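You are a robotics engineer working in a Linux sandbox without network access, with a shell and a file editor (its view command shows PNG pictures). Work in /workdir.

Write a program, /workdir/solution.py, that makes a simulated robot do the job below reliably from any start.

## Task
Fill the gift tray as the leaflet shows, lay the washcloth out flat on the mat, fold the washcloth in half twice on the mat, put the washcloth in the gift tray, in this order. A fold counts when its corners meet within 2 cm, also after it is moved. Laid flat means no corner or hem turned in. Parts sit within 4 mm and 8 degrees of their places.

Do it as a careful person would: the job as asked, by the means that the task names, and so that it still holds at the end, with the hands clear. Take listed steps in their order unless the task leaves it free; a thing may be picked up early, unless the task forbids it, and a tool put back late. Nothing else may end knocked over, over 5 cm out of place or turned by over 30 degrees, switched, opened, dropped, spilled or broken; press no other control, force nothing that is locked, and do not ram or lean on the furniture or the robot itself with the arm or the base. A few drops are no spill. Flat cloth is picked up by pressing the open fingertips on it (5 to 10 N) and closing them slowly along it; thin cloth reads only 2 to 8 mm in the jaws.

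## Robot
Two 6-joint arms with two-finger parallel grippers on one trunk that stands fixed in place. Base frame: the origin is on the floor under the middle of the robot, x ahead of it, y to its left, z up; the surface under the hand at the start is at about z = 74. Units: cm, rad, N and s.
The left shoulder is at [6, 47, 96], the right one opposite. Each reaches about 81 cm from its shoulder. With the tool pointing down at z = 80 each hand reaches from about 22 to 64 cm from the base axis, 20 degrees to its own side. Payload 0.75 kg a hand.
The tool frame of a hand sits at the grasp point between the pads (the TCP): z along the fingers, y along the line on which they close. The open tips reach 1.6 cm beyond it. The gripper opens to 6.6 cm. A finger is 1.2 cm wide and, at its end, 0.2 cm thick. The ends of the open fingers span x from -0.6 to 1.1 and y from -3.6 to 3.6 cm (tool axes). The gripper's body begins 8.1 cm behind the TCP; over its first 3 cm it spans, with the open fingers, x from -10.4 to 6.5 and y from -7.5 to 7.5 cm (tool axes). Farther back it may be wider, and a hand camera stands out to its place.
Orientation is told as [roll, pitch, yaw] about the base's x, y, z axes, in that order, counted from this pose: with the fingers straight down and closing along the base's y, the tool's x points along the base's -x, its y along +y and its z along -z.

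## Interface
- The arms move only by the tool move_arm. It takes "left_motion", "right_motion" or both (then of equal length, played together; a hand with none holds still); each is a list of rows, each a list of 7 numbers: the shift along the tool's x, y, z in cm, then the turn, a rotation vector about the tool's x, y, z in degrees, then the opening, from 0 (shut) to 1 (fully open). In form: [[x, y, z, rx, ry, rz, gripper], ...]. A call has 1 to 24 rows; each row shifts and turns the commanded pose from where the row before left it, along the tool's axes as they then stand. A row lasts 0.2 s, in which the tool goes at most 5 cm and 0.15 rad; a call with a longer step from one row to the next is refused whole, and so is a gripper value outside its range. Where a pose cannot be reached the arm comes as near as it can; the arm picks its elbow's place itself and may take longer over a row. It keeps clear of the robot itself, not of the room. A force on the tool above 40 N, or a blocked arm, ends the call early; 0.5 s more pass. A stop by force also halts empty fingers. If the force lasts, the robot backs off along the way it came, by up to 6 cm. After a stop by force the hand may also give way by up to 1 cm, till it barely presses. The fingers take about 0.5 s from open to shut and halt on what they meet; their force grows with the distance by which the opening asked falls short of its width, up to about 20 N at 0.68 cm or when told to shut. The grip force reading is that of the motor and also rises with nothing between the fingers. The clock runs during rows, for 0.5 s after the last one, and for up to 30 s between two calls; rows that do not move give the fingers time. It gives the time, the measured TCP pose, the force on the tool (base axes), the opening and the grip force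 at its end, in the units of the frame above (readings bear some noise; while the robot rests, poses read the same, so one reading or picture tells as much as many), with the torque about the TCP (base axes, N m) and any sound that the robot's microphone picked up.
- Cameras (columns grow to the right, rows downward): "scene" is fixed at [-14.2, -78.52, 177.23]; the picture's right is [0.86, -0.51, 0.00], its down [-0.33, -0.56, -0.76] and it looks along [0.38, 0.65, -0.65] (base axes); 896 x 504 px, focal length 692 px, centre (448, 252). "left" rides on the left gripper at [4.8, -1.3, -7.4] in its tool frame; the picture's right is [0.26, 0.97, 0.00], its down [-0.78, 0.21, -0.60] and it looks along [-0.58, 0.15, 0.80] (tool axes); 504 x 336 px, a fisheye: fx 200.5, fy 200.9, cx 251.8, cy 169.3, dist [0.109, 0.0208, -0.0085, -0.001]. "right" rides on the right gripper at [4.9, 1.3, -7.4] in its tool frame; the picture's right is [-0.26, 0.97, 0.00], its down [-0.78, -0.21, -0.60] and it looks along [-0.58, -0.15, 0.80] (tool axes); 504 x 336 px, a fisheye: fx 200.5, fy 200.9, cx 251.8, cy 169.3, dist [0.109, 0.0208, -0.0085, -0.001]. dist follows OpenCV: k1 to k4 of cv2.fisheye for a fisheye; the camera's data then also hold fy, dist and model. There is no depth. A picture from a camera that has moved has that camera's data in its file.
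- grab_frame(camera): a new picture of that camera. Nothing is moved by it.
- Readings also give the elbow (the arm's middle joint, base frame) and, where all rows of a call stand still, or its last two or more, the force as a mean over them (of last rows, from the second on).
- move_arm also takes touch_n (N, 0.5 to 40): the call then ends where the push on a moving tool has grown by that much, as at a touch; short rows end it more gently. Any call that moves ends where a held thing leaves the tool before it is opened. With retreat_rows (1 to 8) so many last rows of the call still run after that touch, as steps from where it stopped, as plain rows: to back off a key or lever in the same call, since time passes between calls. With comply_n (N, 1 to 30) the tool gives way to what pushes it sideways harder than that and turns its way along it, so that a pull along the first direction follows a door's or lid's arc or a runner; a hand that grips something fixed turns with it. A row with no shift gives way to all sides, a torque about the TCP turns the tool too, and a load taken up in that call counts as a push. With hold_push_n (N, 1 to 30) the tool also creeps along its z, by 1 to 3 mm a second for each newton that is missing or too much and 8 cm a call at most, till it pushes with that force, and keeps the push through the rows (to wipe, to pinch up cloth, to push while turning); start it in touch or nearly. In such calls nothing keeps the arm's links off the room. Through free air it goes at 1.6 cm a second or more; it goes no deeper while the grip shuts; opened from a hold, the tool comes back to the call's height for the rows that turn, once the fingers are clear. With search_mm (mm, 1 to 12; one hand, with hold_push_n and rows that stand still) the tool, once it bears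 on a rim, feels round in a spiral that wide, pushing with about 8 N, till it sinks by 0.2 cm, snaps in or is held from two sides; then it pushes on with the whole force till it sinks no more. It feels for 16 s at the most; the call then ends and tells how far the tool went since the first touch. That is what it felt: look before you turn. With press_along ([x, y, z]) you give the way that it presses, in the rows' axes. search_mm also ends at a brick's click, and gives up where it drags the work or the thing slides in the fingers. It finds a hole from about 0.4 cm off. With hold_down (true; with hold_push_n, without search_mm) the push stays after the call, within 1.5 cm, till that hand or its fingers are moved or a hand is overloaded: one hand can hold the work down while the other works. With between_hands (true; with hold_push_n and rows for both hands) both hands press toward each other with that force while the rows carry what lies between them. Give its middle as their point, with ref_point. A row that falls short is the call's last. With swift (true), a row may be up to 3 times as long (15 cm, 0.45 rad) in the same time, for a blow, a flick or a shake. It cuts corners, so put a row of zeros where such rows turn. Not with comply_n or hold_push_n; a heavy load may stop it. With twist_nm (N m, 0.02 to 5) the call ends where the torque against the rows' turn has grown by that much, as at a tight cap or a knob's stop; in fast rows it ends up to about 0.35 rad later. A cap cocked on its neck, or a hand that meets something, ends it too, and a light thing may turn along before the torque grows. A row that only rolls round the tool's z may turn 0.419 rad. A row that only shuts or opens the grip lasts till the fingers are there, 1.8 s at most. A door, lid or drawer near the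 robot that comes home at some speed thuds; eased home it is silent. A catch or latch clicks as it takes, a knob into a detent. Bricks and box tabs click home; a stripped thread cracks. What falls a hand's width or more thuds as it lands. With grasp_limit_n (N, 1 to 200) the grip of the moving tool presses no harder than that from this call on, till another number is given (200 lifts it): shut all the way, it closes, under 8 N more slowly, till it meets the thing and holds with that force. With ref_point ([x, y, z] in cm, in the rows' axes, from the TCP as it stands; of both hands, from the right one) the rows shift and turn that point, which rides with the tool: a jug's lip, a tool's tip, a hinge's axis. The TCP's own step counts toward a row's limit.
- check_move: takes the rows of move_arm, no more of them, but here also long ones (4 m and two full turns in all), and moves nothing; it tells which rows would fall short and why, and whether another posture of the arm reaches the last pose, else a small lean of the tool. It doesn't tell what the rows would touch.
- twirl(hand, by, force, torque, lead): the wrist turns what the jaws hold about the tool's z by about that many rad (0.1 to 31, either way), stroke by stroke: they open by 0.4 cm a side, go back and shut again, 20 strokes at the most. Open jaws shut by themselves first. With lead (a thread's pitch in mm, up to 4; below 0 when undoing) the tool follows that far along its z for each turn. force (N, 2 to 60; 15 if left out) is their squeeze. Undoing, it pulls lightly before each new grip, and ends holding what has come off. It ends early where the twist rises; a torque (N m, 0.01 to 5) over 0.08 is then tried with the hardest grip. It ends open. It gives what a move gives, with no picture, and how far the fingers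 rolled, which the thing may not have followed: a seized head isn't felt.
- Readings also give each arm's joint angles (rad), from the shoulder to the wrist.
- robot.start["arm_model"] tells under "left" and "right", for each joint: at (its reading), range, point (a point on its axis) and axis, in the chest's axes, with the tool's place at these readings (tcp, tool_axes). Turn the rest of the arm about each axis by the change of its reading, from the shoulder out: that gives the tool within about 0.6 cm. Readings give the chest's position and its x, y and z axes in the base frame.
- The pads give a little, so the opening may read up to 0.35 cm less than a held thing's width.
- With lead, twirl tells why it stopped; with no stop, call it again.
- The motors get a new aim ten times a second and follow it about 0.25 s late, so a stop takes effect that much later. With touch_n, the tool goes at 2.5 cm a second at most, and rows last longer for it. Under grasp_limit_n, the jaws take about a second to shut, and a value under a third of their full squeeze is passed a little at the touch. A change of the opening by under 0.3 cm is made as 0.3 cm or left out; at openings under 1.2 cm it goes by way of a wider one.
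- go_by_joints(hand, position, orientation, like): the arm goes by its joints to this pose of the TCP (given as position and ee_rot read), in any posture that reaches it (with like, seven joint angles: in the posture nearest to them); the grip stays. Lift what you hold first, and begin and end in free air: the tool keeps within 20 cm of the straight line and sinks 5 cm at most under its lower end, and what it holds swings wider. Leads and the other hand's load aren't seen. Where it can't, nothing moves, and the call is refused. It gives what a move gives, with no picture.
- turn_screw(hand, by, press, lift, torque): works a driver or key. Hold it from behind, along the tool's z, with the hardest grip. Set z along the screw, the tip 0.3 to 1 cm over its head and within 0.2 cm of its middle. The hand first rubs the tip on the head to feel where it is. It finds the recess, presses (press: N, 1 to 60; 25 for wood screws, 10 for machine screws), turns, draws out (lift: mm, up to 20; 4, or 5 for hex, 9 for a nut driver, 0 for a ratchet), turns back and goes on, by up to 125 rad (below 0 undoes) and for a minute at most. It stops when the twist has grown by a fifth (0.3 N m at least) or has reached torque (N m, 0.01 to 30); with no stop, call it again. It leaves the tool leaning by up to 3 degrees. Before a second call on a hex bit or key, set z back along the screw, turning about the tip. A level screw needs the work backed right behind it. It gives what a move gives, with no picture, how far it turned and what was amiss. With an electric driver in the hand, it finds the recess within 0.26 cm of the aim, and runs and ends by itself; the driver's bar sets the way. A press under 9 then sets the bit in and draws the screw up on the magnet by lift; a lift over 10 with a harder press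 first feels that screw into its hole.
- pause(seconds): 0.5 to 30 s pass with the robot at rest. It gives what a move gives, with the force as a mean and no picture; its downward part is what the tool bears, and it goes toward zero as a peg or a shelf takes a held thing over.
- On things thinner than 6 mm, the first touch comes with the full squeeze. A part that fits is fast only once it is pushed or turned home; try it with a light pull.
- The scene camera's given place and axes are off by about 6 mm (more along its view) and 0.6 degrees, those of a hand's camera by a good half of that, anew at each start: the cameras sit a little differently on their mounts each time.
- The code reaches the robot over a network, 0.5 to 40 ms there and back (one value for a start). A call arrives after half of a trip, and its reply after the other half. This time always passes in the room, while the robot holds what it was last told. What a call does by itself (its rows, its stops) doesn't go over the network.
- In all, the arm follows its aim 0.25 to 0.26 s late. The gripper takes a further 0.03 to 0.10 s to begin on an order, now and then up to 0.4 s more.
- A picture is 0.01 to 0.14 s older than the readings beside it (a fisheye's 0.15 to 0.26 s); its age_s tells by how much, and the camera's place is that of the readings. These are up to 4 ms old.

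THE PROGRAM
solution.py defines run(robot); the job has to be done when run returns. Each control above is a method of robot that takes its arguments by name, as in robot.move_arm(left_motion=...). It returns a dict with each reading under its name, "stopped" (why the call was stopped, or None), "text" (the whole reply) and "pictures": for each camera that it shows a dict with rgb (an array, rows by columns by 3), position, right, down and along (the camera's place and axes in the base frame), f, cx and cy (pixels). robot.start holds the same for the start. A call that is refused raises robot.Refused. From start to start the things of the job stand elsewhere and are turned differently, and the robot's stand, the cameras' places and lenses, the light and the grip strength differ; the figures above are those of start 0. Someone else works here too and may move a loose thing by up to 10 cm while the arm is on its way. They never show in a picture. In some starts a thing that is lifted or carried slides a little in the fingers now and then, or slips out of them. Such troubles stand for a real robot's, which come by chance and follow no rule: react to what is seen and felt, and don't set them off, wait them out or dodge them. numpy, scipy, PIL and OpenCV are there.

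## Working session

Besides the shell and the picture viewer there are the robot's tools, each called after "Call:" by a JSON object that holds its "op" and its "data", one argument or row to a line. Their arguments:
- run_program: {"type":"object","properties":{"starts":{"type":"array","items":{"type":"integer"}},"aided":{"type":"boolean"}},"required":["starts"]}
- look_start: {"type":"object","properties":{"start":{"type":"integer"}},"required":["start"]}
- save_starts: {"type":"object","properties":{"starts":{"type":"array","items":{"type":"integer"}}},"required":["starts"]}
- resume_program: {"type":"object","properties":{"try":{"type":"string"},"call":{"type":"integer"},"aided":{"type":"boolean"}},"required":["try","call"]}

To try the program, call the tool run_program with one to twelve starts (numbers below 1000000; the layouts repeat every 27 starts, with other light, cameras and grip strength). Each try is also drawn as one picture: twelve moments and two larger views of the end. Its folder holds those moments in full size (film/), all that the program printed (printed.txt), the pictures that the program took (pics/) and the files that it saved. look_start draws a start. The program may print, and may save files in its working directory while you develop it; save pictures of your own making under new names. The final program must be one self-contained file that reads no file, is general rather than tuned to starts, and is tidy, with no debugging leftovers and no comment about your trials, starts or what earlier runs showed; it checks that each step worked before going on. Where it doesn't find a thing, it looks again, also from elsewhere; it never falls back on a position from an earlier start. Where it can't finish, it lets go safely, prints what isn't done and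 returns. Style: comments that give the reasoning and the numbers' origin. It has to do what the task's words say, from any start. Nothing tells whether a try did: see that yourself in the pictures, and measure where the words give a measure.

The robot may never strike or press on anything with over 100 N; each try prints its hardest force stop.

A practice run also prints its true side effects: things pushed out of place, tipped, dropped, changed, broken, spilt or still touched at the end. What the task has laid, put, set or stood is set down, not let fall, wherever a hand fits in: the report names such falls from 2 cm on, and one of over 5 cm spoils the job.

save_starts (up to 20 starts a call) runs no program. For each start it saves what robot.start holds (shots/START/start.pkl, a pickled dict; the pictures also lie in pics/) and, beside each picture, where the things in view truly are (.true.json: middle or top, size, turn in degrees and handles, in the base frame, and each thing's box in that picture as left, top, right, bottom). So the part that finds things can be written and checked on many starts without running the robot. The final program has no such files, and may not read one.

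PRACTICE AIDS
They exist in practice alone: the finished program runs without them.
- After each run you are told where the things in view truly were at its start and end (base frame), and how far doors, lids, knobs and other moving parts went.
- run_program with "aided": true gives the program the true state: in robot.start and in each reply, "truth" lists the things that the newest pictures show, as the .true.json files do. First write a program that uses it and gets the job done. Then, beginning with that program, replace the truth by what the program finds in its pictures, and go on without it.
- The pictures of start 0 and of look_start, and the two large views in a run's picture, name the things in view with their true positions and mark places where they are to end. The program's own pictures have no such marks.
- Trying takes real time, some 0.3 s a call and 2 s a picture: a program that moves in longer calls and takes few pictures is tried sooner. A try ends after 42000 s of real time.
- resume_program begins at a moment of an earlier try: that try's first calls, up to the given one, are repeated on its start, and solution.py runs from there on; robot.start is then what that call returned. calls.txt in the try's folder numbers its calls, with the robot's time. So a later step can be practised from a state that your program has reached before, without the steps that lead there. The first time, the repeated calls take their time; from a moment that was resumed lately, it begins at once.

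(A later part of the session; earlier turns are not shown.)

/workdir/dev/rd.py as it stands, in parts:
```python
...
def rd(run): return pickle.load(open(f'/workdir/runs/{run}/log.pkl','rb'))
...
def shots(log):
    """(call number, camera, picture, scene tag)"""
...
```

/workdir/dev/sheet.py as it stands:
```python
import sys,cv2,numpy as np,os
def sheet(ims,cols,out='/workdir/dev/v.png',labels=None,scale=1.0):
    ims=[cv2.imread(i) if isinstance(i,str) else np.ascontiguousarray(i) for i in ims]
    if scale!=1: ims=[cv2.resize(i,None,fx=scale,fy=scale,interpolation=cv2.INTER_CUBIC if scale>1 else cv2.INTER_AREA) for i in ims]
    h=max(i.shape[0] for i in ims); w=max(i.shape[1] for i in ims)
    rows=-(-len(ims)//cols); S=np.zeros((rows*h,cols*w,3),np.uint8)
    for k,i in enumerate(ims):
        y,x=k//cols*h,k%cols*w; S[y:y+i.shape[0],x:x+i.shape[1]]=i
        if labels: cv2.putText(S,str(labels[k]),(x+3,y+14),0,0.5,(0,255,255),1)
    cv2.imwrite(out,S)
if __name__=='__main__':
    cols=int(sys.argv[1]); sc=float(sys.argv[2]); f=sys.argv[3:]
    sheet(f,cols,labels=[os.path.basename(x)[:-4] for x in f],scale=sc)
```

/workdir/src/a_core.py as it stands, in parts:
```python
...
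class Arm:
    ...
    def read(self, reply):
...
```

```bash
cd /workdir; cat src/f_tray.py; cat dev/s.py dev/log.py dev/xc.py
```

```text
# ---------------------------------------------------------------------------
# Filling the tray
# ---------------------------------------------------------------------------

GIFTS = (SOAP, CANDLE, BOTTLE, BALM)
CLOTH_PLACE = np.array([0.0, -3.3, TRAY_FLOOR])   # the middle of the tray's free part


class Packer(Bench):
    """Steps 1 to 5 of the leaflet."""

    def take_stock(self, views):
        """Finds all the rigid things, and the room that the cloth takes."""
        views = self.survey() + views
        low, high = self.area()
        tray, rest, card = (self.things[shape] for shape in (TRAY, REST, CARD))
        for shape in (TRAY, INSERT) + GIFTS:
            if not self.spot(self.things[shape], views, (low, high)):
                # From afar a bright picture may wash a gift out against the tray's floor.
                self.find(self.things[shape], apply(tray.pose, [(0, -5, 0), (0, 5, 0)]) if shape in GIFTS else ())
        # The tray looks the same from both ends, but the gifts leave the insert's bay free.
        if np.mean([apply(inv(tray.pose), self.things[shape].middle)[1] for shape in GIFTS]) > 0:
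            places = {shape: self.things[shape].pose for shape in GIFTS}
            tray.settle(tray.pose @ upright(0, 0, 0, 180), None)
            for shape, place in places.items():
                self.things[shape].settle(place, self.things[shape].carrier)
        for shape in GIFTS:
            self.face(self.things[shape], yaw_of(tray.pose))
        # The rest is of the tray's wood, so it is sought beside the tray.
        if not self.spot(rest, views, ((low[0], tray.points[:, 1].max() + 2), high)):
            self.find(rest)
        # The card stands 0.8 cm above the rest's foot, with its print (its -y) to the front.
        self.face(rest, -90)
        card.settle(rest.pose @ pose((0, 0, 0.8)), rest)
        self.cloth_points = cloth_hull(views, (low, high))

    @staticmethod
    def face(thing, yaw):
        """Of the turns of a standing thing that look alike, takes the nearest to a yaw."""
        if thing.pose[2, 2] > 0.9:
            change = yaw - yaw_of(thing.pose)
            turn = change - (wrap(change, thing.shape.period) if thing.shape.period else 0)
            thing.settle(thing.pose @ upright(0, 0, 0, turn), thing.carrier)

    def tray_shift(self):
        """The least shift that takes the tray off the mat, leaves a hand room between the mat
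        and the gifts, and brings all that is to be done in the tray within easy reach, but
        takes it no nearer to the leaflet behind the mat."""
        tray, arm = self.things[TRAY].pose, self.right
        outline = apply(tray, TRAY.edges(None)[::3, :3])
        work = apply(tray, [(-8.3, 10.2, 0), (8.3, 10.2, 0), (-5, -8, 0), (5, -8, 0)])

        def depth_behind_mat(points):
            return points[np.abs(points[:, 1] - self.mat[1, 3]) < 36, 0].max(initial=0)

        def off_mat(points):
            return np.abs(apply(inv(self.mat), points)[:, :2]).max(1).min() - MAT_HALF

        def cost(shift):
            reach = norm((work + shift - arm.shoulder)[:, :2])
            faults = [2.5 - off_mat(outline + shift), 9 - off_mat(work[:2] + shift),
                      28 - reach.min(), reach.max() - 55, 27 - (work + shift)[:, 0].min(),
                      depth_behind_mat(outline + shift) - max(56, depth_behind_mat(outline)),
                      *np.minimum(self.area()[0], outline.min(0)[:2]) - (outline + shift).min(0)[:2]]
            return norm(shift) + 10 * np.maximum(faults, 0).sum()

        return min(level_grid((-14, -28), (12, 8), 1.0, 0.0).reshape(-1, 3), key=cost)

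    def clear_mat(self):
        """Draws the tray aside by its wall, if it is in the way or out of reach."""
        tray, arm = self.things[TRAY], self.right
        shift = self.tray_shift()
        say("tray shift", shift)
        if norm(shift) < 1.5:
            return
        shift = shift + unit(shift)   # the arm trails, and the tray may turn a little
        points, way = self.obstacles(tray), tray.pose[:3, :3].T @ unit(shift)
        choices = []
        for *point, dx, dy, _ in polyline(rectangle(0, 0, 20.6, 27.0, TRAY_RIM - 1.2), 0.5):
            beside_stop = abs(point[1] - 6.9) < 2
            if beside_stop or min(10.3 - abs(point[0]), 13.5 - abs(point[1]), key=lambda gap: gap < 0.1) < 2:
                continue
            for flip in (90, 270):
                grip = Grip(np.array(point), bearing((dx, dy)) + flip, 0.6, 2.6)
                M = tray.pose @ grip.tool
                # Drawn along a line through its middle, the tray does not turn.
                cost = abs(np.cross(point, way)[2]) + 3 * (point @ way < 0) + abs(wrap(yaw_of(M) - 180)) / 200
                choices.append((cost, len(choices), grip, M))
        for _, _, grip, M in sorted(choices):
            if arm.can(M, backed(M, 4), shifted(M, shift)) and not self.clashes(M, hand_solids(grip.opening, 0.3), points):
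                break
        else:
            raise Trouble("the tray cannot be drawn off the mat")
        self.drag(arm, tray, grip, shift)
        if norm(self.tray_shift()) > 2.5:
            raise Lost("the tray is not yet clear of the mat")

    def drag(self, arm, thing, grip, shift, limit=200):
        """Draws a thing, with what it stands in, over the table."""
        target = self.close_on(arm, thing, grip, limit)
        self.move(arm, shifted(target, shift), speed=6, free=False)
        base = thing.carrier or thing
        base.settle(shifted(base.pose, (arm.tool - target)[:3, 3] * (1, 1, 0)), None)
        self.let_go(arm, thing, thing.carrier)
        self.find(base)

    def shoving(self, thing, place, way, gap):
        """The pose in which both fingertips are about to push a block across its length:
        in the insert's widest pocket, or else behind it. They lean so that the hand stays on
        the side away from the robot's plate."""
        wall = (*POCKETS[SOAP], 0) if thing.shape is INSERT else (0, 0, 0)
        wall = apply(place, wall) + way * (1.15 if thing.shape is INSERT else -thing.shape.size[1] / 2)
        outward = way * np.sign(way[0])
        point = wall - way * (0.65 + gap) + UP * (thing.shape.size[2] - 0.9)
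        return self.left.hand(point, bearing(outward), 20, bearing(-outward), TIPS)

    def shove(self, thing, goal):
        arm = self.left
        way = thing.pose[:3, 1] * np.sign(thing.pose[:3, 1] @ (goal - thing.pose)[:3, 3])
        self.travel(arm, raised(self.shoving(thing, thing.pose, way, 0.5), 4), 3.6)
        if not self.refit(thing, self.look(arm)):
            raise Lost(f"the {thing.name} is no longer where it was")
        way = thing.pose[:3, 1] * np.sign(thing.pose[:3, 1] @ way)
        start, end = self.shoving(thing, thing.pose, way, 0.5), shifted(thing.pose, (goal - thing.pose)[:3, 3] @ way * way)
        self.move(arm, raised(start, 1.6), speed=8)
        self.creep(arm, raised(start, 1.4), TIPS, 0.15, 2)
        # Fingers that land on the block's top draw it along by friction.
        self.move(arm, start, speed=2, free=False, touch_n=9)
        self.move(arm, raised(self.shoving(thing, end, way, -0.4), min(0.5, arm.tool[2, 3] - start[2, 3])), speed=5, free=False)
        self.move(arm, shifted(arm.tool, -0.4 * way), shifted(arm.tool, 5 * UP - 0.4 * way), speed=10)
        thing.settle(end, None)
        self.find(thing)

    def free_at(self, thing, place, margin):
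        """Whether a thing would stand there wholly on the table, with so much room round it."""
        points = np.vstack([self.obstacles(thing, *self.riders(thing)), self.cloth_points])
        own = apply(place, thing.shape.points[::7])
        return own[:, 0].min() > self.area()[0][0] and cdist(own[:, :2], points[:, :2]).min() > margin

    def meeting_place(self, arm, thing, stance, next_grip):
        """A free place between the arms where one of them can set a thing down in a
        stance, so that both this grip and the next are easy; None if there is none."""
        def stretch(spot):
            return max(norm(spot - side.shoulder[:2]) for side in self.arms) + 8 / (spot[0] - 26)

        found = []
        for x, y in sorted(itertools.product(range(30, 47, 4), range(-16, 9, 4)), key=stretch):
            for turn in (0, 30, -30, 60, -60, 90, -90, 120, -120, 150, -150, 180):
                place = upright(x, y, self.floor((x, y, 0)), yaw_of(thing.pose) + turn) @ stance
                first = self.free_at(thing, place, 3.5) and self.best_grip(arm, thing, thing.pose, place)
                second = first and next_grip(place)
                if second:
                    found.append((first.cost + second.cost + abs(turn) / 300, len(found), place))
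                    if found[-1][0] < 0.8:
                        return place
            if len(found) > 5:
                break
        return min(found)[2] if found else None

    def carry(self, arm, thing, goal):
        if thing.carrier is not arm:
            self.take(arm, thing, goal)
        self.set_down(arm, thing, goal)

    def within_reach(self, thing, place, outward):
        """Moves a place away from the robot till the left hand could grip a thing
        there from above, and a little more, since a pushed thing falls short."""
        grip = Grip(UP * GRIPS[thing.shape][0][0], 90, 0, 0).tool
        for step in np.arange(0, 12, 0.5):
            M = shifted(place, outward * (step - 0.8))
            if any(self.left.can(M @ upright(0, 0, 0, turn) @ grip) for turn in (0, 180)):
                break
        return shifted(place, outward * step)

    def off_plate(self, thing):
        """Gets the insert or the rest out from beside the plate, where no hand can close on it."""
        arm, outward = self.left, thing.pose[:3, 1] * np.sign(thing.pose[0, 1])
        place = self.within_reach(thing, shifted(thing.pose, outward * 1.5), outward)
        if thing.shape is REST:
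            # There is no room for the fingers behind it, but its card can be held. The grip is
            # gentle and low, or the rest would tip, and by the faces as soon as they are in reach.
            card, shift = self.things[CARD], (place - thing.pose)[:3, 3]
            options = [Grip(UP * 2.7, closing + flip, width, opening, tilt) for _, closing, width, opening in GRIPS[CARD]
                       for tilt in (0, 15, -15, 25, -25) for flip in (0, 180)]
            for grip in options:
                M = card.pose @ grip.tool
                if arm.can(shifted(M, -0.7 * outward), backed(M, 7), shifted(M, shift)):
                    return self.drag(arm, card, grip, shift, 8)
            raise Trouble("the card rest cannot be reached")
        grip = self.best_grip(arm, thing, place)
        in_the_way = self.clashes(self.shoving(thing, place, outward, 0), hand_solids(3.6, 1.5), self.obstacles(thing))
        if in_the_way or not (self.free_at(thing, place, 1.5) and grip and grip.cost < 2.5):
            self.persist(self.things[REST], lambda: self.bring(CARD))
        if not self.best_grip(arm, thing, thing.pose):
            self.shove(thing, place)

    def stand_up(self, thing):
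        """Stands a fallen gift up. The hand has to lean by 45 degrees before and after,
        so a gift that lies among other things is first laid down in the open."""
        def erect(place):
            middle = apply(place, thing.shape.middle)
            turn = rot(unit(np.cross(place[:3, 2], UP)) * np.arccos(place[2, 2]))
            return pose((*middle[:2], self.floor(middle)), turn @ place[:3, :3])

        def next_grip(place):
            return self.best_grip(self.right, thing, place, erect(place))

        if thing.carrier is not None or not next_grip(thing.pose):
            stance = max(thing.shape.stances, key=lambda M: abs(M[2, :3] @ thing.pose[2, :3]))
            if stance[2, :3] @ thing.pose[2, :3] < 0:   # it lies on the opposite side
                stance = stance @ upright(0, 0, 0, 180)
            arms = [arm for arm in (self.right, self.left) if self.best_grip(arm, thing, thing.pose)]
            place = self.meeting_place(arms[0], thing, stance, next_grip) if arms else None
            if place is None:
                raise Lost(f"the fallen {thing.name} cannot be gripped")
            self.carry(arms[0], thing, place)
            self.find(thing)
        self.carry(self.right, thing, erect(thing.pose))
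        self.find(thing)

    def bring(self, shape):
        """Passes a part on till the right hand can take it straight to its seat.
        The card cannot stand alone, so it comes in its rest."""
        thing, goal = self.things[shape], self.things[TRAY].pose @ BAY
        goal = goal if shape is INSERT else goal @ SEATS[shape]
        load = thing.carrier if thing.carrier is self.things[REST] else thing
        if shape in GIFTS and lean_of(thing.pose) > 60 and thing.carrier not in self.arms:
            self.stand_up(thing)

        def last_grip(place):
            return self.best_grip(self.right, thing, place @ inv(load.pose) @ thing.pose, goal)

        grip = thing.carrier is self.right or last_grip(load.pose)
        if grip is True or grip and grip.cost < 3.5:
            return
        if load.shape is REST and self.rest_home is None:
            self.rest_home = load.pose
        for _ in range(3 if load.shape in (INSERT, REST) and load.carrier is None else 0):
            if load.pose[0, 3] < 33 and not any(self.best_grip(arm, load, load.pose) for arm in self.arms):
                self.off_plate(load)
        for arm in [load.carrier] if load.carrier in self.arms else self.arms:
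            place = self.best_grip(arm, load, load.pose) and self.meeting_place(arm, load, np.eye(4), last_grip)
            if place is not None:
                return self.carry(arm, load, place)
        raise Lost(f"the {thing.name} cannot be brought within reach")

    def seated(self, shape, views):
        """Whether pictures show a part level, down in its seat and within 3 mm of its middle.
        The insert may have drawn the tray along; there is no other place within 1.2 cm
        where it could lie on the tray's floor."""
        thing, host = self.things[shape], self.things[TRAY if shape is INSERT else INSERT]
        seat = host.pose @ SEATS[shape]
        M, share, _ = max((fit_shape(shape, seat, views, self.known(thing), reach, (0.5, 0.5, 0.3, 0.03, 0.03, 0.1))
                           for reach in (5.0, 12.0)), key=lambda fit: fit[1])
        miss = to_six(inv(seat) @ M)
        say("seated", shape.name, miss * [1, 1, 1, 57, 57, 57], round(share, 2))
        return (share > LEAST_SHARE.get(shape, 0.4) and norm(miss[:2]) < (1.2 if shape is INSERT else 0.3)
                and abs(miss[2]) < 0.45 and norm(miss[3:]) < np.radians(6))

    def pack(self, shape):
        """Takes a part with the right hand and puts it into its seat."""
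        arm, thing, tray = self.right, self.things[shape], self.things[TRAY]
        host = tray if shape is INSERT else self.things[INSERT]
        for gift in (self.things[gift] for gift in GIFTS if shape is INSERT):
            # A gift that was knocked over may lie in the insert's bay.
            if lean_of(gift.pose) > 60 and gift.carrier is tray and apply(inv(tray.pose), gift.points)[:, 1].max() > 6.5:
                self.persist(gift, lambda: self.stand_up(gift))
        self.bring(shape)
        if thing.carrier is not arm:
            if shape is INSERT:
                self.find(tray)   # once it is held, the insert hides most of the tray
            self.origin = thing.pose
            self.take(arm, thing, host.pose @ SEATS[shape])
        depth, tries = (TRAY_RIM - TRAY_FLOOR, 1) if shape is INSERT else (POCKET_DEPTH, 8 if shape is CARD else 4)
        if not self.fit_in(arm, thing, host, SEATS[shape], depth, tries):
            if shape is not CARD:   # the card cannot stand by itself
                self.set_down(arm, thing, self.origin)
            raise Lost(f"the {thing.name} would not go into the {host.name}")
        # From above, a leaning part looks much like an upright one, so it is seen from the side too.
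        views = [self.look(arm)]
        for side in (-8, 8):
            aside = arm.leaning(shifted(arm.tool, side * host.pose[:3, 1] + 2 * UP))
            if len(views) < 2 and arm.can(aside):
                self.travel(arm, aside)
                views.append(self.look(arm))
        for again in (False, True):
            if again:
                views = self.views_of(arm, thing.middle, 22)
            if host is not tray and views:
                self.refit(host, views[0])
            thing.seated = bool(views) and self.seated(shape, views)
            if thing.seated:
                self.refit(self.things[INSERT], views[0])
                return
        raise Lost(f"the {thing.name} is not in its seat")

    def return_rest(self):
        """Puts the rest back where it stood; the last bit toward the plate it is pushed."""
        rest, home = self.things[REST], self.rest_home
        if home is not None and norm((rest.pose - home)[:2, 3]) > 6.5:
            outward = home[:3, 1] * np.sign(home[0, 1])
            self.carry(self.left, rest, self.within_reach(rest, home, outward))
        if home is not None and norm((rest.pose - home)[:2, 3]) > 2.5:
            self.shove(rest, home)

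    def fill_tray(self):
        things = self.things
        self.rest_home = self.origin = None
        self.persist(things[TRAY], self.clear_mat)
        for shape in (INSERT, CARD) + GIFTS:
            self.persist(things[shape], lambda: self.pack(shape))
        self.persist(things[REST], self.return_rest)
exec(open('/workdir/dev/rd.py').read())
run=sys.argv[1]; lo=int(sys.argv[2]) if len(sys.argv)>2 else 0; hi=int(sys.argv[3]) if len(sys.argv)>3 else 99999; g=sys.argv[4] if len(sys.argv)>4 else ''
import re
for n,k,r in rd(run):
    if n=='note' and k['tag']=='say' and lo<=k['n']<=hi and re.search(g,k['text']):
        t=re.sub(r'\s+',' ',k['text']).replace('[ ','[')
        if 'Traceback' in t: t=t[-250:]
        if 'vs truth' in t: print('  |T',t[9:],end='')
        else: print(f"\n[{k['n']} t{k['time']:.0f}]",t[:330],end='')
print()


# ---- development only: logging wrapper ----
import pickle, traceback, time
np.set_printoptions(precision=2, suppress=True, linewidth=200)
class Logged:
    def __init__(s, robot):
        s.r = robot; s.start = robot.start; s.Refused = robot.Refused; s.log = [('start', {}, robot.start)]
        s.truth = {a['name'] + ('_goal' if 'top' in a and a['name'] == 'gift tray' else ''): a for a in robot.start.get('truth') or []}
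        s.time = 0; s.n = 0
    def __getattr__(s, name):
        f = getattr(s.r, name)
        def g(**k):
            r = f(**k); s.n += 1; s.log.append((name, k, r)); s.time = r.get('time', s.time)
            for a in r.get('truth') or []:
                s.truth[a['name'] + ('_goal' if 'top' in a and a['name'] == 'gift tray' else '')] = a
            if r.get('stopped'): s.note('say', text='STOP ' + str(r['stopped']))
            if 'out of reach' in r['text']: s.note('say', text='SHORT ' + str([l for l in r['text'].split(chr(10)) if 'out of reach' in l]))
            return r
        return g
    def note(s, tag, **k): s.log.append(('note', dict(tag=tag, n=s.n, time=s.time, **k), {}))
    def save(s): pickle.dump(s.log, open('log.pkl', 'wb'))
LOG = None
_look = Body.look
def _logged_look(self, arm):
    v = _look(self, arm)
    LOG.note('view', arm=arm.name, q=v.q, errors=arm.errors.copy(), mounts=list(arm.mounts), width=arm.width, camera=v.camera, tool=v.tool, colour=self.table_colour[arm.name])
    return v
Body.look = _logged_look
def say(*a): LOG.note('say', text=' '.join(map(str, a)))
def logged(main):
    def run(robot):
        global LOG
        LOG = Logged(robot); t0 = time.time()
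        try: main(LOG)
        except Exception as e: LOG.note('say', text=traceback.format_exc()); print('EXC', repr(e))
        finally:
            LOG.save(); print('sim', LOG.time, 'real', round(time.time() - t0), 'cpu', round(time.process_time()))
    return run
def TP(name):
    a = LOG.truth[name]; return upright(*a['centre'], a.get('yaw', 0))
# ---- shared aided helpers ----
LAYOUT = {(37.8,-21.3):0,(40.0,-38.2):1,(42.8,-43.3):2,(38.8,-28.6):3,(55.7,-30.6):4,(45.0,-24.3):5,(36.4,-34.5):6,(44.0,-43.5):7,(47.2,-35.2):8,(44.5,-37.8):9,(44.6,-36.6):10,(34.9,-35.0):11,(55.2,-41.1):12,(52.0,-37.7):13,(40.7,-28.6):14,(43.8,-26.4):15,(46.8,-44.6):16,(45.4,-29.7):17,(37.3,-45.2):18,(37.4,-45.6):19,(45.6,-44.9):20,(45.2,-51.8):21,(45.4,-45.3):22,(44.0,-23.1):23,(54.1,-34.1):24,(39.1,-32.8):25,(44.0,-46.5):26}
def layout():
    c = LOG.truth['gift tray']['centre'][:2]
    return LAYOUT[min(LAYOUT, key=lambda k: norm(np.array(k) - c))]
def near(yaw, to, period=180): return to + wrap(yaw - to, period)
def viewing(arm, point, distance, yaw, tilt=0.0, ahead=8.0):
    point = np.array(point, float)
    for t in range(int(tilt), 80, 3):
        M = arm.hand(point, yaw, t)
        d = M[:3, :3] @ np.array([-np.sin(np.radians(ahead)), 0, np.cos(np.radians(ahead))])
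        M[:3, 3] = point - distance * d - M[:3, :3] @ arm.mount()[:3, 3]
        if arm.solve(M) is not None: return M
    raise Trouble('no view')
def start_aided(robot):
    global G, MAT
    b = Body(robot); MAT, views = calibrate(b)
    LOG.note('cal', mat=MAT, errors={a.name: a.errors for a in b.arms}, mounts={a.name: a.mounts for a in b.arms})
    G = MAT @ inv(upright(*LOG.truth['mat']['top'], 0))
    return b
def scene(b, tag, show=True):
    if b.moved: b.pause()
    b.robot.grab_frame(camera='scene'); w = LOG.truth['washcloth']; LOG.note('scene', name=tag)
    C = apply(G, w['own_corners'])
    if show: say(tag, (C - MAT[:3, 3]).round(1).tolist(), w['lies_open'])
    return C
TN={'tray':'gift tray','insert':'wooden insert','candle':'lavender candle','bottle':'bath salts bottle','lip balm':'lip balm','soap':'honey soap','card':'gift card','card rest':'card rest'}
def tpose(name):
    a = LOG.truth[TN[name]]; return G @ upright(*a['centre'], a['yaw']) @ pose((0, 0, -a['size'][2] / 2))
def audit(p, tag):
    o = []
    for t in p.known():
        if TN[t.name] in LOG.truth:
            e = to_six(inv(tpose(t.name)) @ t.pose); o.append(f'{t.name[:6]} {e[0]:.2f},{e[1]:.2f},{e[2]:.2f},{np.degrees(e[5]):.0f}d')
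    say('audit', tag, ' | '.join(o))
_refit = Bench.refit
def refit(self, thing, view, *a):
    ok = _refit(self, thing, view, *a)
    if TN[thing.name] in LOG.truth and LOG.truth[TN[thing.name]].get('tilt', 0) < 3:
        e = to_six(inv(tpose(thing.name)) @ thing.pose); say('   vs truth', e[:3], round(np.degrees(e[5]), 1))
    return ok
Bench.refit = refit
```

```bash
cd /workdir; python3 dev/s.py 025_start304 0 9999 'LOST|STOP|SHORT|seated|Trace|audit|width|no fake' | cut -c1-260; python3 dev/s.py 025_start301 0 9999 'LOST|STOP|SHORT|seated|Trace|audit|width|no fake' | cut -c1-260; cat dev/t_pics.py
```

```text
[36 t32] audit stock tray -0.05,0.06,-0.12,-0d | insert 0.01,0.06,-0.10,0d | card r 0.01,0.00,-0.04,-1d | card 0.01,-0.00,-0.04,-1d | soap -0.00,-0.05,-0.22,-1d | candle 0.02,0.05,-0.25,-0d | bottle -0.02,0.01,-0.21,-0d | lip ba -0.04,0.03,-0.22,-0d
[42 t50] width 0.56 33.1
[57 t75] width 3.11 32.6
[85 t120] width 5.75 32.9
[108 t148] width 5.75 33.0
[114 t156] LOST FAKE slip of the insert
[133 t186] width 5.75 32.7
[154 t208] LOST the insert would not go into the tray
[174 t237] width 5.73 32.9
[205 t274] seated insert [-0.02 0.03 0.14 -0.73 0.02 0.13] 0.93
[213 t285] width 0.18 32.7
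[240 t318] seated card [0.12 0.1 0.06 0.79 -0.27 -1.24] 0.72
[248 t328] width 5.9 32.4
[254 t335] LOST FAKE slip of the soap
[268 t366] LOST the right hand missed the soap
[280 t385] LOST the fallen soap cannot be gripped
[292 t404] LOST the fallen soap cannot be gripped
[304 t424] LOST the fallen soap cannot be gripped
[316 t444] ersist(things[shape], lambda: self.pack(shape)) ~~~~~~~~~~~~^^^^^^^^^^^^^^^^^^^^^^^^^^^^^^^^^^^^^^^^^ File "solution.py", line 1597, in persist raise Trouble(f"the {thing.name} could not be handled") <run_path>.Trouble: the soap could not be handled

[36 t33] audit stock tray -0.01,-0.09,0.02,0d | insert 0.01,-0.01,-0.01,-0d | card r -0.09,-0.02,0.03,-0d | card -0.09,-0.02,0.03,-0d | soap -0.09,0.00,-0.30,1d | candle -0.11,-0.11,-0.18,0d | bottle -0.01,-0.15,-0.07,0d | lip ba -0.05,-0.08,-0.15,0d
[44 t52] width 0.54 30.8
[59 t74] width 5.75 31.1
[61 t76] STOP stopped in row 1 (left hand): the held thing left the tool; the commanded pose is now the measured one
[62 t79] LOST the insert slipped out of the left hand
[95 t113] width 5.75 30.6
[119 t144] LOST the right hand missed the insert
[139 t170] width 5.75 31.3
[145 t178] LOST FAKE slip of the insert
[181 t218] ^^^^^^^^^^^^^^^^^^^^^^^^^^^^^^^^^^^ File "solution.py", line 1592, in persist views = self.find(sought, fallen=True) File "solution.py", line 1351, in find raise Trouble(f"the {thing.name} was not found") <run_path>.Trouble: the insert was not found
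exec(open('/workdir/dev/rd.py').read())
log=rd(sys.argv[1]); ns=[int(a) for a in sys.argv[2:]]
S=[s for s in shots(log) if s[0] in ns]
sheet([s[2]['rgb'][:,:,::-1] for s in S],2 if len(S)<5 else 3,labels=[str(s[0]) for s in S],scale=1.0)
```

```bash
cd /workdir; cat src/d_things.py src/c_shapes.py
```

```text
# ---------------------------------------------------------------------------
# Finding things: their colours give a rough pose, their edges the exact one
# ---------------------------------------------------------------------------

class Thing:
    """A shape and its pose, which rides with its carrier: a thing, a hand or None."""

    def __init__(self, shape):
        self.shape, self.name = shape, shape.name
        self.carrier = self.offset = self.held_width = None
        self.seated = False

    def settle(self, M, carrier):
        self.carrier, self.offset = carrier, M if carrier is None else inv(carrier.pose) @ M

    def rides_on(self, carrier):
        return self.carrier is carrier or (isinstance(self.carrier, Thing) and self.carrier.rides_on(carrier))

    @property
    def pose(self):
        return self.offset if self.carrier is None else self.carrier.pose @ self.offset

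    @property
    def middle(self):
        return apply(self.pose, self.shape.middle)

    @property
    def points(self):
        return apply(self.pose, self.shape.points)


def lean_of(M):
    """Degrees between a pose's z and the vertical."""
    return np.degrees(np.arccos(min(1.0, abs(M[2, 2]))))


def level_grid(low, high, step, z):
    xs, ys = (np.arange(a, b + step / 2, step) for a, b in zip(low, high))
    return np.stack([*np.meshgrid(xs, ys, indexing="ij"), np.full((len(xs), len(ys)), z)], -1)


def votes(view, colour):
    """For a colour 1, for the bare ground -1, and less against for what may hide it."""
    ground = view.mask("table") | view.mask("mat")
    return np.select([view.mask(colour), ground, view.clear], [1.0, -1.0, -0.4], 0.0)


def candidates(shape, views, area):
    """The likeliest places in an area: spots of the thing's colour and size."""
    found = []
    # From straight above, the lip balm shows nothing but its cap.
    for part in shape.parts if shape is BALM else shape.parts[:1]:
        grid = level_grid(*area, 0.5, TABLE + part.points[:, 2].mean())
        seen = sum(view.at(view.clear, grid) for view in views)
        plan = sum(view.at(view.mask(part.colour), grid) for view in views) / (seen + 0.5)
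        sigma = np.sqrt(shape.size[0] * shape.size[1]) / 3 / 0.5
        blurred = [cv2.GaussianBlur(plan, (0, 0), k * sigma, borderType=cv2.BORDER_CONSTANT) for k in (1, 2.5)]
        score = blurred[0] - blurred[1]
        peaks = (score == cv2.dilate(score, disc(6))) & (score > max(0.01, 0.4 * score.max()))
        found += list(grid[peaks][np.argsort(-score[peaks])[:3]])
    return found


def match(shape, stance, views, centre, radius, yaws, floor):
    """Slides the thing's silhouettes, with a border that counts against, over the
    views' votes. Returns the best agreement (1 at most) and its pose."""
    step = np.clip(shape.size.max() / 40, 0.15, 0.3)
    level = floor + apply(stance, shape.middle)[2]
    half = int((norm(shape.size[:2]) / 2 + shape.size[2] + 1) / step)
    slack = int(radius / step)
    grid = level_grid(centre[:2] - (half + slack) * step, centre[:2] + (half + slack) * step, step, level)
    colours = {part.colour for part in shape.parts} - {None}
    plans = {(view, colour): view.at(votes(view, colour), grid) for view in views for colour in colours}
    best = (-np.inf, None)
    for yaw in yaws:
        M = upright(*centre[:2], floor, yaw) @ stance
        agreement = weight = 0.0
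        for (view, colour), plan in plans.items():
            own, other = np.zeros((2, 2 * half + 1, 2 * half + 1), np.uint8)
            for part in shape.parts:
                rays = apply(M, part.corners) - view.eye
                cast = view.eye + rays * ((level - view.eye[2]) / np.minimum(rays[:, 2:], -1.0))
                cells = np.int32(16 * ((cast[:, :2] - centre[:2]) / step + half)[:, ::-1])
                cv2.fillConvexPoly(own if part.colour == colour else other, cv2.convexHull(cells), 1, shift=4)
            template = (2 * np.float32(own) - cv2.dilate(own, disc(4))) * (1 - other)
            agreement = agreement + cv2.matchTemplate(plan, template, cv2.TM_CCORR)
            weight = weight + cv2.matchTemplate(np.float32(plan != 0), np.abs(template), cv2.TM_CCORR)
        # Half a silhouette is added, so that a glimpse cannot score high.
        score = agreement / (weight + 0.5 * np.abs(template).sum() + 1)
        cell = np.unravel_index(score.argmax(), score.shape)
        if score[cell] > best[0]:
            best = (score[cell], shifted(M, np.r_[(np.array(cell) - slack) * step, 0]))
    return best


def visible_edges(shape, M, view, others):
    """The edges that no part of the thing itself, or of another, hides from a view."""
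    edges = shape.edges(apply(inv(M), view.eye))
    points = apply(M, edges[:, :3])
    shown = view.at(view.clear, points) > 0.5
    for other, place in [(shape, M)] + [(thing.shape, thing.pose) for thing in others]:
        eye = apply(inv(place), view.eye)
        rays = apply(inv(place), points) - eye
        for part in other.parts:
            # Its own parts are shrunk, or they would hide their edges; others grow by their error.
            margin = -0.03 if other is shape else 0.08
            shown &= entry(eye, rays, part.solid + [0, 0, 0, margin]) > 1
    return edges[shown]


# How far a pose may be from the guess (cm and rad): resting on a support, in level
# axes, and held in the jaws, in the tool's axes, where it can slide and swivel.
RESTING = (1.0, 1.0, 0.2, 0.01, 0.01, 0.1)
HELD = (0.5, 0.1, 0.5, 0.015, 0.1, 0.02)
ASKEW = (0.7, 0.7, 0.4, 0.1, 0.1, 0.05)   # with one side on the rim of its seat
PROPPED = (1.0, 1.0, 1.0, 0.15, 0.15, 0.1)   # anyhow on other things


def fit_shape(shape, guess, views, others, reach=5.0, spread=RESTING, axes=None):
    """Fits a shape to the edges in views, from up to `reach` pixels away. Returns
    its pose, the share of its edge points that agree and their number."""
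    frame = pose(apply(guess, shape.middle)) if axes is None else axes
    in_frame, change = inv(frame) @ guess, np.eye(4)
    for reach in np.geomspace(reach, 1.5, 4):
        M, sightings, total = frame @ change @ in_frame, [], 0
        for view in views:
            edges = visible_edges(shape, M, view, others)
            points, pixels, normals = find_edges(view, M, edges, view.smooth, reach, least=7.0)
            sightings.append((view, frame, apply(in_frame, points), pixels, normals))
            total += len(edges)
        change, miss, _ = fit_edges(sightings, change, np.eye(4), spread, reach / 3)
    agreeing = (np.abs(miss) < 0.8).sum()
    return frame @ change @ in_frame, agreeing / (total + 10), agreeing


def facing(view, point, within=60.0):
    return norm(point - view.eye) < within and view.at(view.lens, np.array([point]))[0] > 0.5


def nearest_views(views, point):
    return sorted((view for view in views if facing(view, point)), key=lambda view: norm(view.eye - point))[:4]


def askew_fits(shape, seat, views, others):
    """Scored poses of a part that hangs in its seat, with one side on the rim."""
    fits = []
    for way, rise in itertools.product(range(0, 360, 90 if shape.period else 60), (0.45, 0.8)):
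        half = min(np.abs(heading(way)) @ shape.size, shape.size[:2].max()) / 2
        guess = seat @ pose(UP * (POCKET_DEPTH - rise), rot(heading(way + 90) * min(0.45, rise / half)))
        M, share, _ = fit_shape(shape, guess, views, others, 9.0, ASKEW)
        agreement, _ = match(shape, pose(R=M[:3, :3]), views, M[:3, 3], 0.3, [0], M[2, 3])
        fits.append((agreement + share - 0.1, M))   # in doubt, a part stands straight
    return fits


def propped_fits(shape, rough, views, others):
    """Scored poses of a thing that has fallen onto others, and lies higher and aslant."""
    fits, middle = [], pose(apply(rough, shape.middle))
    slants = [np.zeros(3)] + [0.2 * heading(yaw_of(rough) + turn) for turn in range(0, 360, 90)]
    for lift, slant in itertools.product((1.0, 3.0, 5.0), slants):
        stance = middle @ pose(UP * lift, rot(slant)) @ inv(middle) @ rough
        _, M = match(shape, pose(R=stance[:3, :3]), views, stance[:3, 3], 3.0, [0], stance[2, 3])
        M, share, _ = fit_shape(shape, M, views, others, 9.0, PROPPED)
        agreement, _ = match(shape, pose(R=M[:3, :3]), views, M[:3, 3], 0.3, [0], M[2, 3])
        fits.append((agreement + share - 0.07, M))
    return fits


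def search(shape, views, others, area, floors=(TABLE + 0.25,), last=None, seat=None, fallen=False):
    """The pose of a shape somewhere in an area (lowest and highest x, y), or None. Its
    last known pose, if it stood upright, is always among those tried, and so is its seat."""
    hits, fits = [], []
    if seat is not None and nearest_views(views, seat[:3, 3]):
        fits = askew_fits(shape, seat, nearest_views(views, seat[:3, 3]), others)
    if last is not None and lean_of(last) < 10 and nearest_views(views, last[:3, 3]):
        level = upright(*last[:2, 3], min(floors, key=lambda floor: abs(floor - last[2, 3])), yaw_of(last))
        hits.append((1.0, level, np.eye(4), shape.period, nearest_views(views, last[:3, 3])))
    for centre in candidates(shape, views, area):
        near = nearest_views(views, centre)
        for stance, floor in itertools.product(shape.stances if near else [], floors):
            turns = 180 if shape.period else 360 * (abs(stance[2, 2]) < 0.9)
            agreement, M = match(shape, stance, near, centre, 2 + shape.size.max() / 4, range(0, max(turns, 1), 15), floor)
            hits.append((agreement, M @ inv(stance), stance, turns, near))
            if shape is TRAY:   # nearly square, so a quarter turn may score better by chance
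                hits.append((agreement, M @ upright(0, 0, 0, 90), stance, turns, near))
    for _, base, stance, turns, near in sorted(hits, key=lambda hit: -hit[0])[:5]:
        yaws = yaw_of(base) + (np.arange(-9, 10, 1.5) if turns else np.zeros(1))
        agreement, rough = match(shape, stance, near, base[:3, 3], 1.5, yaws, base[2, 3])
        # A silhouette may be the same after half a turn; inner edges tell which is right.
        for turn in range(0, max(shape.period, 1), 180) if agreement > 0.15 else []:
            M, share, _ = fit_shape(shape, rough @ upright(0, 0, 0, turn), near, others)
            fits.append((agreement + share, M))
    # True poses score 0.3 to 0.65 by colour and 0.6 to 0.95 by edges.
    score, M = max(fits, key=lambda fit: fit[0], default=(0, None))
    if fallen and M is not None and score < 1.3:
        for turn in range(0, max(shape.period, 1), 180):
            fits += propped_fits(shape, M @ upright(0, 0, 0, turn), nearest_views(views, M[:3, 3]), others)
        score, M = max(fits, key=lambda fit: fit[0])
    search.last = (score, 0)
    return M if score > 0.8 else None


# ---------------------------------------------------------------------------
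# The things' shapes, measured in close pictures. Each has its origin in the
# middle of its foot, x along its length.
# ---------------------------------------------------------------------------

def ring(x, y, radius, z, count=32):
    """Points of a circle, each with its tangent."""
    angles = np.arange(count) * 2 * np.pi / count
    cos, sin, zero = np.cos(angles), np.sin(angles), np.zeros(count)
    return np.c_[x + radius * cos, y + radius * sin, zero + z, -sin, cos, zero]


def lattice(low, high, spacing=0.6):
    axes = [np.linspace(a, b, int((b - a) / spacing) + 2) for a, b in zip(low, high)]
    return np.stack(np.meshgrid(*axes), -1).reshape(-1, 3)


def box_solid(low, high):
    return np.r_[np.c_[np.eye(3), high], np.c_[-np.eye(3), -np.array(low)]]


class Block:
    """A box-shaped part: its solid, points that fill it, its corners and edges."""

    def __init__(self, colour, length, width, height, x=0.0, y=0.0):
        foot, top = (rectangle(x, y, length, width, z) for z in (0.0, height))
        self.colour, self.corners = colour, np.r_[foot, top]
        self.solid, self.points = box_solid(foot[0], top[2]), lattice(foot[0], top[2])
        self.lines = np.vstack([polyline(foot), polyline(top)] + [polyline(pair, closed=False) for pair in zip(foot, top)])

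    def edges(self, eye):
        return self.lines


class Drum:
    """A round part; the edges of its sides depend on where it is seen from."""

    def __init__(self, colour, diameter, low, high):
        self.colour, self.radius, self.ends = colour, diameter / 2, (low, high)
        self.rims = np.vstack([ring(0, 0, self.radius, z) for z in self.ends])
        self.corners = self.rims[:, :3]
        sides = np.c_[ring(0, 0, 1, 0, 16)[:, :3], np.full(16, 0.98 * self.radius)]
        self.solid = np.r_[sides, [[0, 0, 1, high], [0, 0, -1, -low]]]
        self.points = np.vstack([ring(0, 0, radius, z, 16)[:, :3] for z in np.linspace(low, high, 8)
                                 for radius in (self.radius, self.radius / 2)])

    def edges(self, eye):
        half = np.degrees(np.arccos(min(1.0, self.radius / (norm(eye[:2]) + 1e-9))))
        feet = [self.radius * heading(bearing(eye) + turn) for turn in (half, -half)]
        return np.vstack([self.rims] + [polyline([foot + UP * z for z in self.ends], 0.2, False) for foot in feet])


class Shape:
    """`parts` are convex; `lines` are edges beyond (or, with own_edges off, in place
    of) theirs. `period` is the turn after which it looks the same, 0 if round."""

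    def __init__(self, name, parts, period, lines=(), own_edges=True, topples=False):
        self.name, self.parts, self.period = name, parts, period
        self.lines, self.own_edges = list(lines), own_edges
        self.points = np.vstack([part.points for part in parts])
        self.low, self.high = self.points.min(0), self.points.max(0)
        self.size, self.middle = self.high - self.low, (self.low + self.high) / 2
        # The ways in which it can rest, each with its middle over the origin.
        turns = [(0, 0, 0)] + [(0, 90, 0)] * topples + [(90, 0, 0)] * (topples and period > 0)
        self.stances = []
        for turn in turns:
            R = rot(np.radians(turn))
            self.stances.append(pose(UP * (np.abs(R) @ self.size)[2] / 2 - R @ self.middle, R))

    def edges(self, eye):
        return np.vstack([part.edges(eye) for part in self.parts if self.own_edges] + self.lines)


TRAY_FLOOR, TRAY_RIM, INSERT_TOP, POCKET_DEPTH = 0.5, 2.4, 3.0, 1.6
TRAY = Shape("tray", [Block("any wood", 21.2, 27.6, TRAY_FLOOR)]
             + [Block("any wood", 0.6, 27.6, TRAY_RIM, x=x) for x in (-10.3, 10.3)]
             + [Block("any wood", 21.2, 0.6, TRAY_RIM, y=y) for y in (-13.5, 13.5)]
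             + [Block("any wood", 0.6, 0.6, TRAY_RIM, x, 6.9) for x in (-9.7, 9.7)], 180, own_edges=False,
             lines=[polyline(rectangle(0, 0, *size), 0.4)
                    for size in ((21.2, 27.6, 0), (21.2, 27.6, TRAY_RIM), (20.0, 26.4, TRAY_RIM))])
CANDLE = Shape("candle", [Drum("purple", 4.2, 0, 5.0)], 0, topples=True)
BOTTLE = Shape("bottle", [Drum("pink", 3.2, 0, 5.5), Drum(None, 2.4, 6.0, 7.2)], 0, topples=True)
BALM = Shape("lip balm", [Drum("blue", 1.6, 0, 4.6), Drum("white", 1.7, 4.6, 6.4)], 0, topples=True)
SOAP = Shape("soap", [Block("yellow", 6.0, 2.2, 4.8)], 180, topples=True)
CARD = Shape("card", [Block("white", 6.0, 0.25, 7.0)], 180)
REST = Shape("card rest", [Block("wood", 7.4, 3.2, 2.6)], 180)
# Where the leaflet puts the parts: the insert behind the tray's two stops with
# its slot toward the end wall, and the gifts in the pockets of the insert.
BAY = pose((0, 10.2, TRAY_FLOOR))
POCKETS = {CARD: (-1.07, 1.65), SOAP: (-1.07, -1.0), CANDLE: (-7.16, 0.0), BOTTLE: (4.58, 0.0), BALM: (8.25, 0.0)}
INSERT = Shape("insert", [Block("walnut", 19.8, 5.8, INSERT_TOP)], 360, lines=[
    polyline(rectangle(*POCKETS[CARD], 6.15, 0.35, INSERT_TOP)),
    polyline(rectangle(*POCKETS[SOAP], 6.15, 2.35, INSERT_TOP)),
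    *(ring(*POCKETS[shape], radius, INSERT_TOP) for shape, radius in ((CANDLE, 2.175), (BOTTLE, 1.68), (BALM, 0.93)))])
SEATS = {shape: pose((*place, INSERT_TOP - POCKET_DEPTH)) for shape, place in POCKETS.items()} | {INSERT: BAY}
```

```bash
cd /workdir; python3 dev/s.py 025_start304 250 320 | cut -c1-260; python3 dev/s.py 025_start301 95 125 | cut -c1-260; python3 - <<'E'
exec(open('/workdir/dev/rd.py').read())
log=rd('025_start304')
S=[s for s in shots(log) if 250<s[0]<282]
print([(s[0],s[1]) for s in S])
E
```

```text
[254 t335] LOST FAKE slip of the soap
[263 t362] refit soap [-0.09 -0.02 -0.19 0.13 1.43 -0.08] 0.81 87
[267 t366] take soap [0.06 -0. -0.63] [1.6 -1.3 -0.7]
[268 t366] LOST the right hand missed the soap
[274 t377] refit insert [0. 0. 0. 0. 0. 0.] 0.0 0  |T  [0.01 0.08 -0.04] 0.3
[274 t377] refit insert [-0.04 -0.14 -0.02 -0.1 -0.03 -0.15] 0.85 285  |T  [-0.03 -0.06 -0.06] 0.2
[280 t385] LOST the fallen soap cannot be gripped
[286 t396] refit insert [0. 0. 0. 0. 0. 0.] 0.0 0  |T  [-0.01 0.05 -0.06] 0.4
[286 t396] refit insert [-0.05 -0.16 0.1 -0.38 0.04 -0.06] 0.82 337  |T  [-0.06 -0.11 0.04] 0.3
[292 t404] LOST the fallen soap cannot be gripped
[298 t416] refit insert [0. 0. 0. 0. 0. 0.] 0.0 0  |T  [-0. 0.07 -0.07] 0.3
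[298 t416] refit insert [-0.04 -0.13 -0.02 -0.1 -0.06 -0.17] 0.84 283  |T  [-0.04 -0.06 -0.09] 0.2
[304 t424] LOST the fallen soap cannot be gripped
[310 t436] refit insert [0. 0. 0. 0. 0. 0.] 0.0 0  |T  [-0.01 0.08 -0.07] 0.3
[310 t436] refit insert [-0.03 -0.14 -0. -0.05 -0.1 -0.16] 0.84 283  |T  [-0.04 -0.06 -0.07] 0.2
[316 t444] ersist(things[shape], lambda: self.pack(shape)) ~~~~~~~~~~~~^^^^^^^^^^^^^^^^^^^^^^^^^^^^^^^^^^^^^^^^^ File "solution.py", line 1597, in persist raise Trouble(f"the {thing.name} could not be handled") <run_path>.Trouble: the soap could not be handled

[95 t113] width 5.75 30.6
[100 t121] refit insert held [-0.08 0.13 -0.05 -0.09 0.48 0.52] 0.86 289  |T  [-0.04 0.03 -0.18] 0.0
[101 t122] set down insert [0.27 -0.37 -0.15 -0.01 -0.01 0. ] [-1.3 0.8 7.3]
[114 t139] refit insert [-0.03 0.07 0.03 0.14 0.04 0. ] 0.91 306  |T  [0. 0.02 0.03] -0.4
[118 t143] take insert [-0.65 -0.41 -0.82] [0. -1.3 6.1]
[119 t144] LOST the right hand missed the insert
[(254, 'scene'), (257, 'right'), (260, 'right'), (263, 'right'), (271, 'right'), (274, 'right'), (277, 'right'), (280, 'right')]
```

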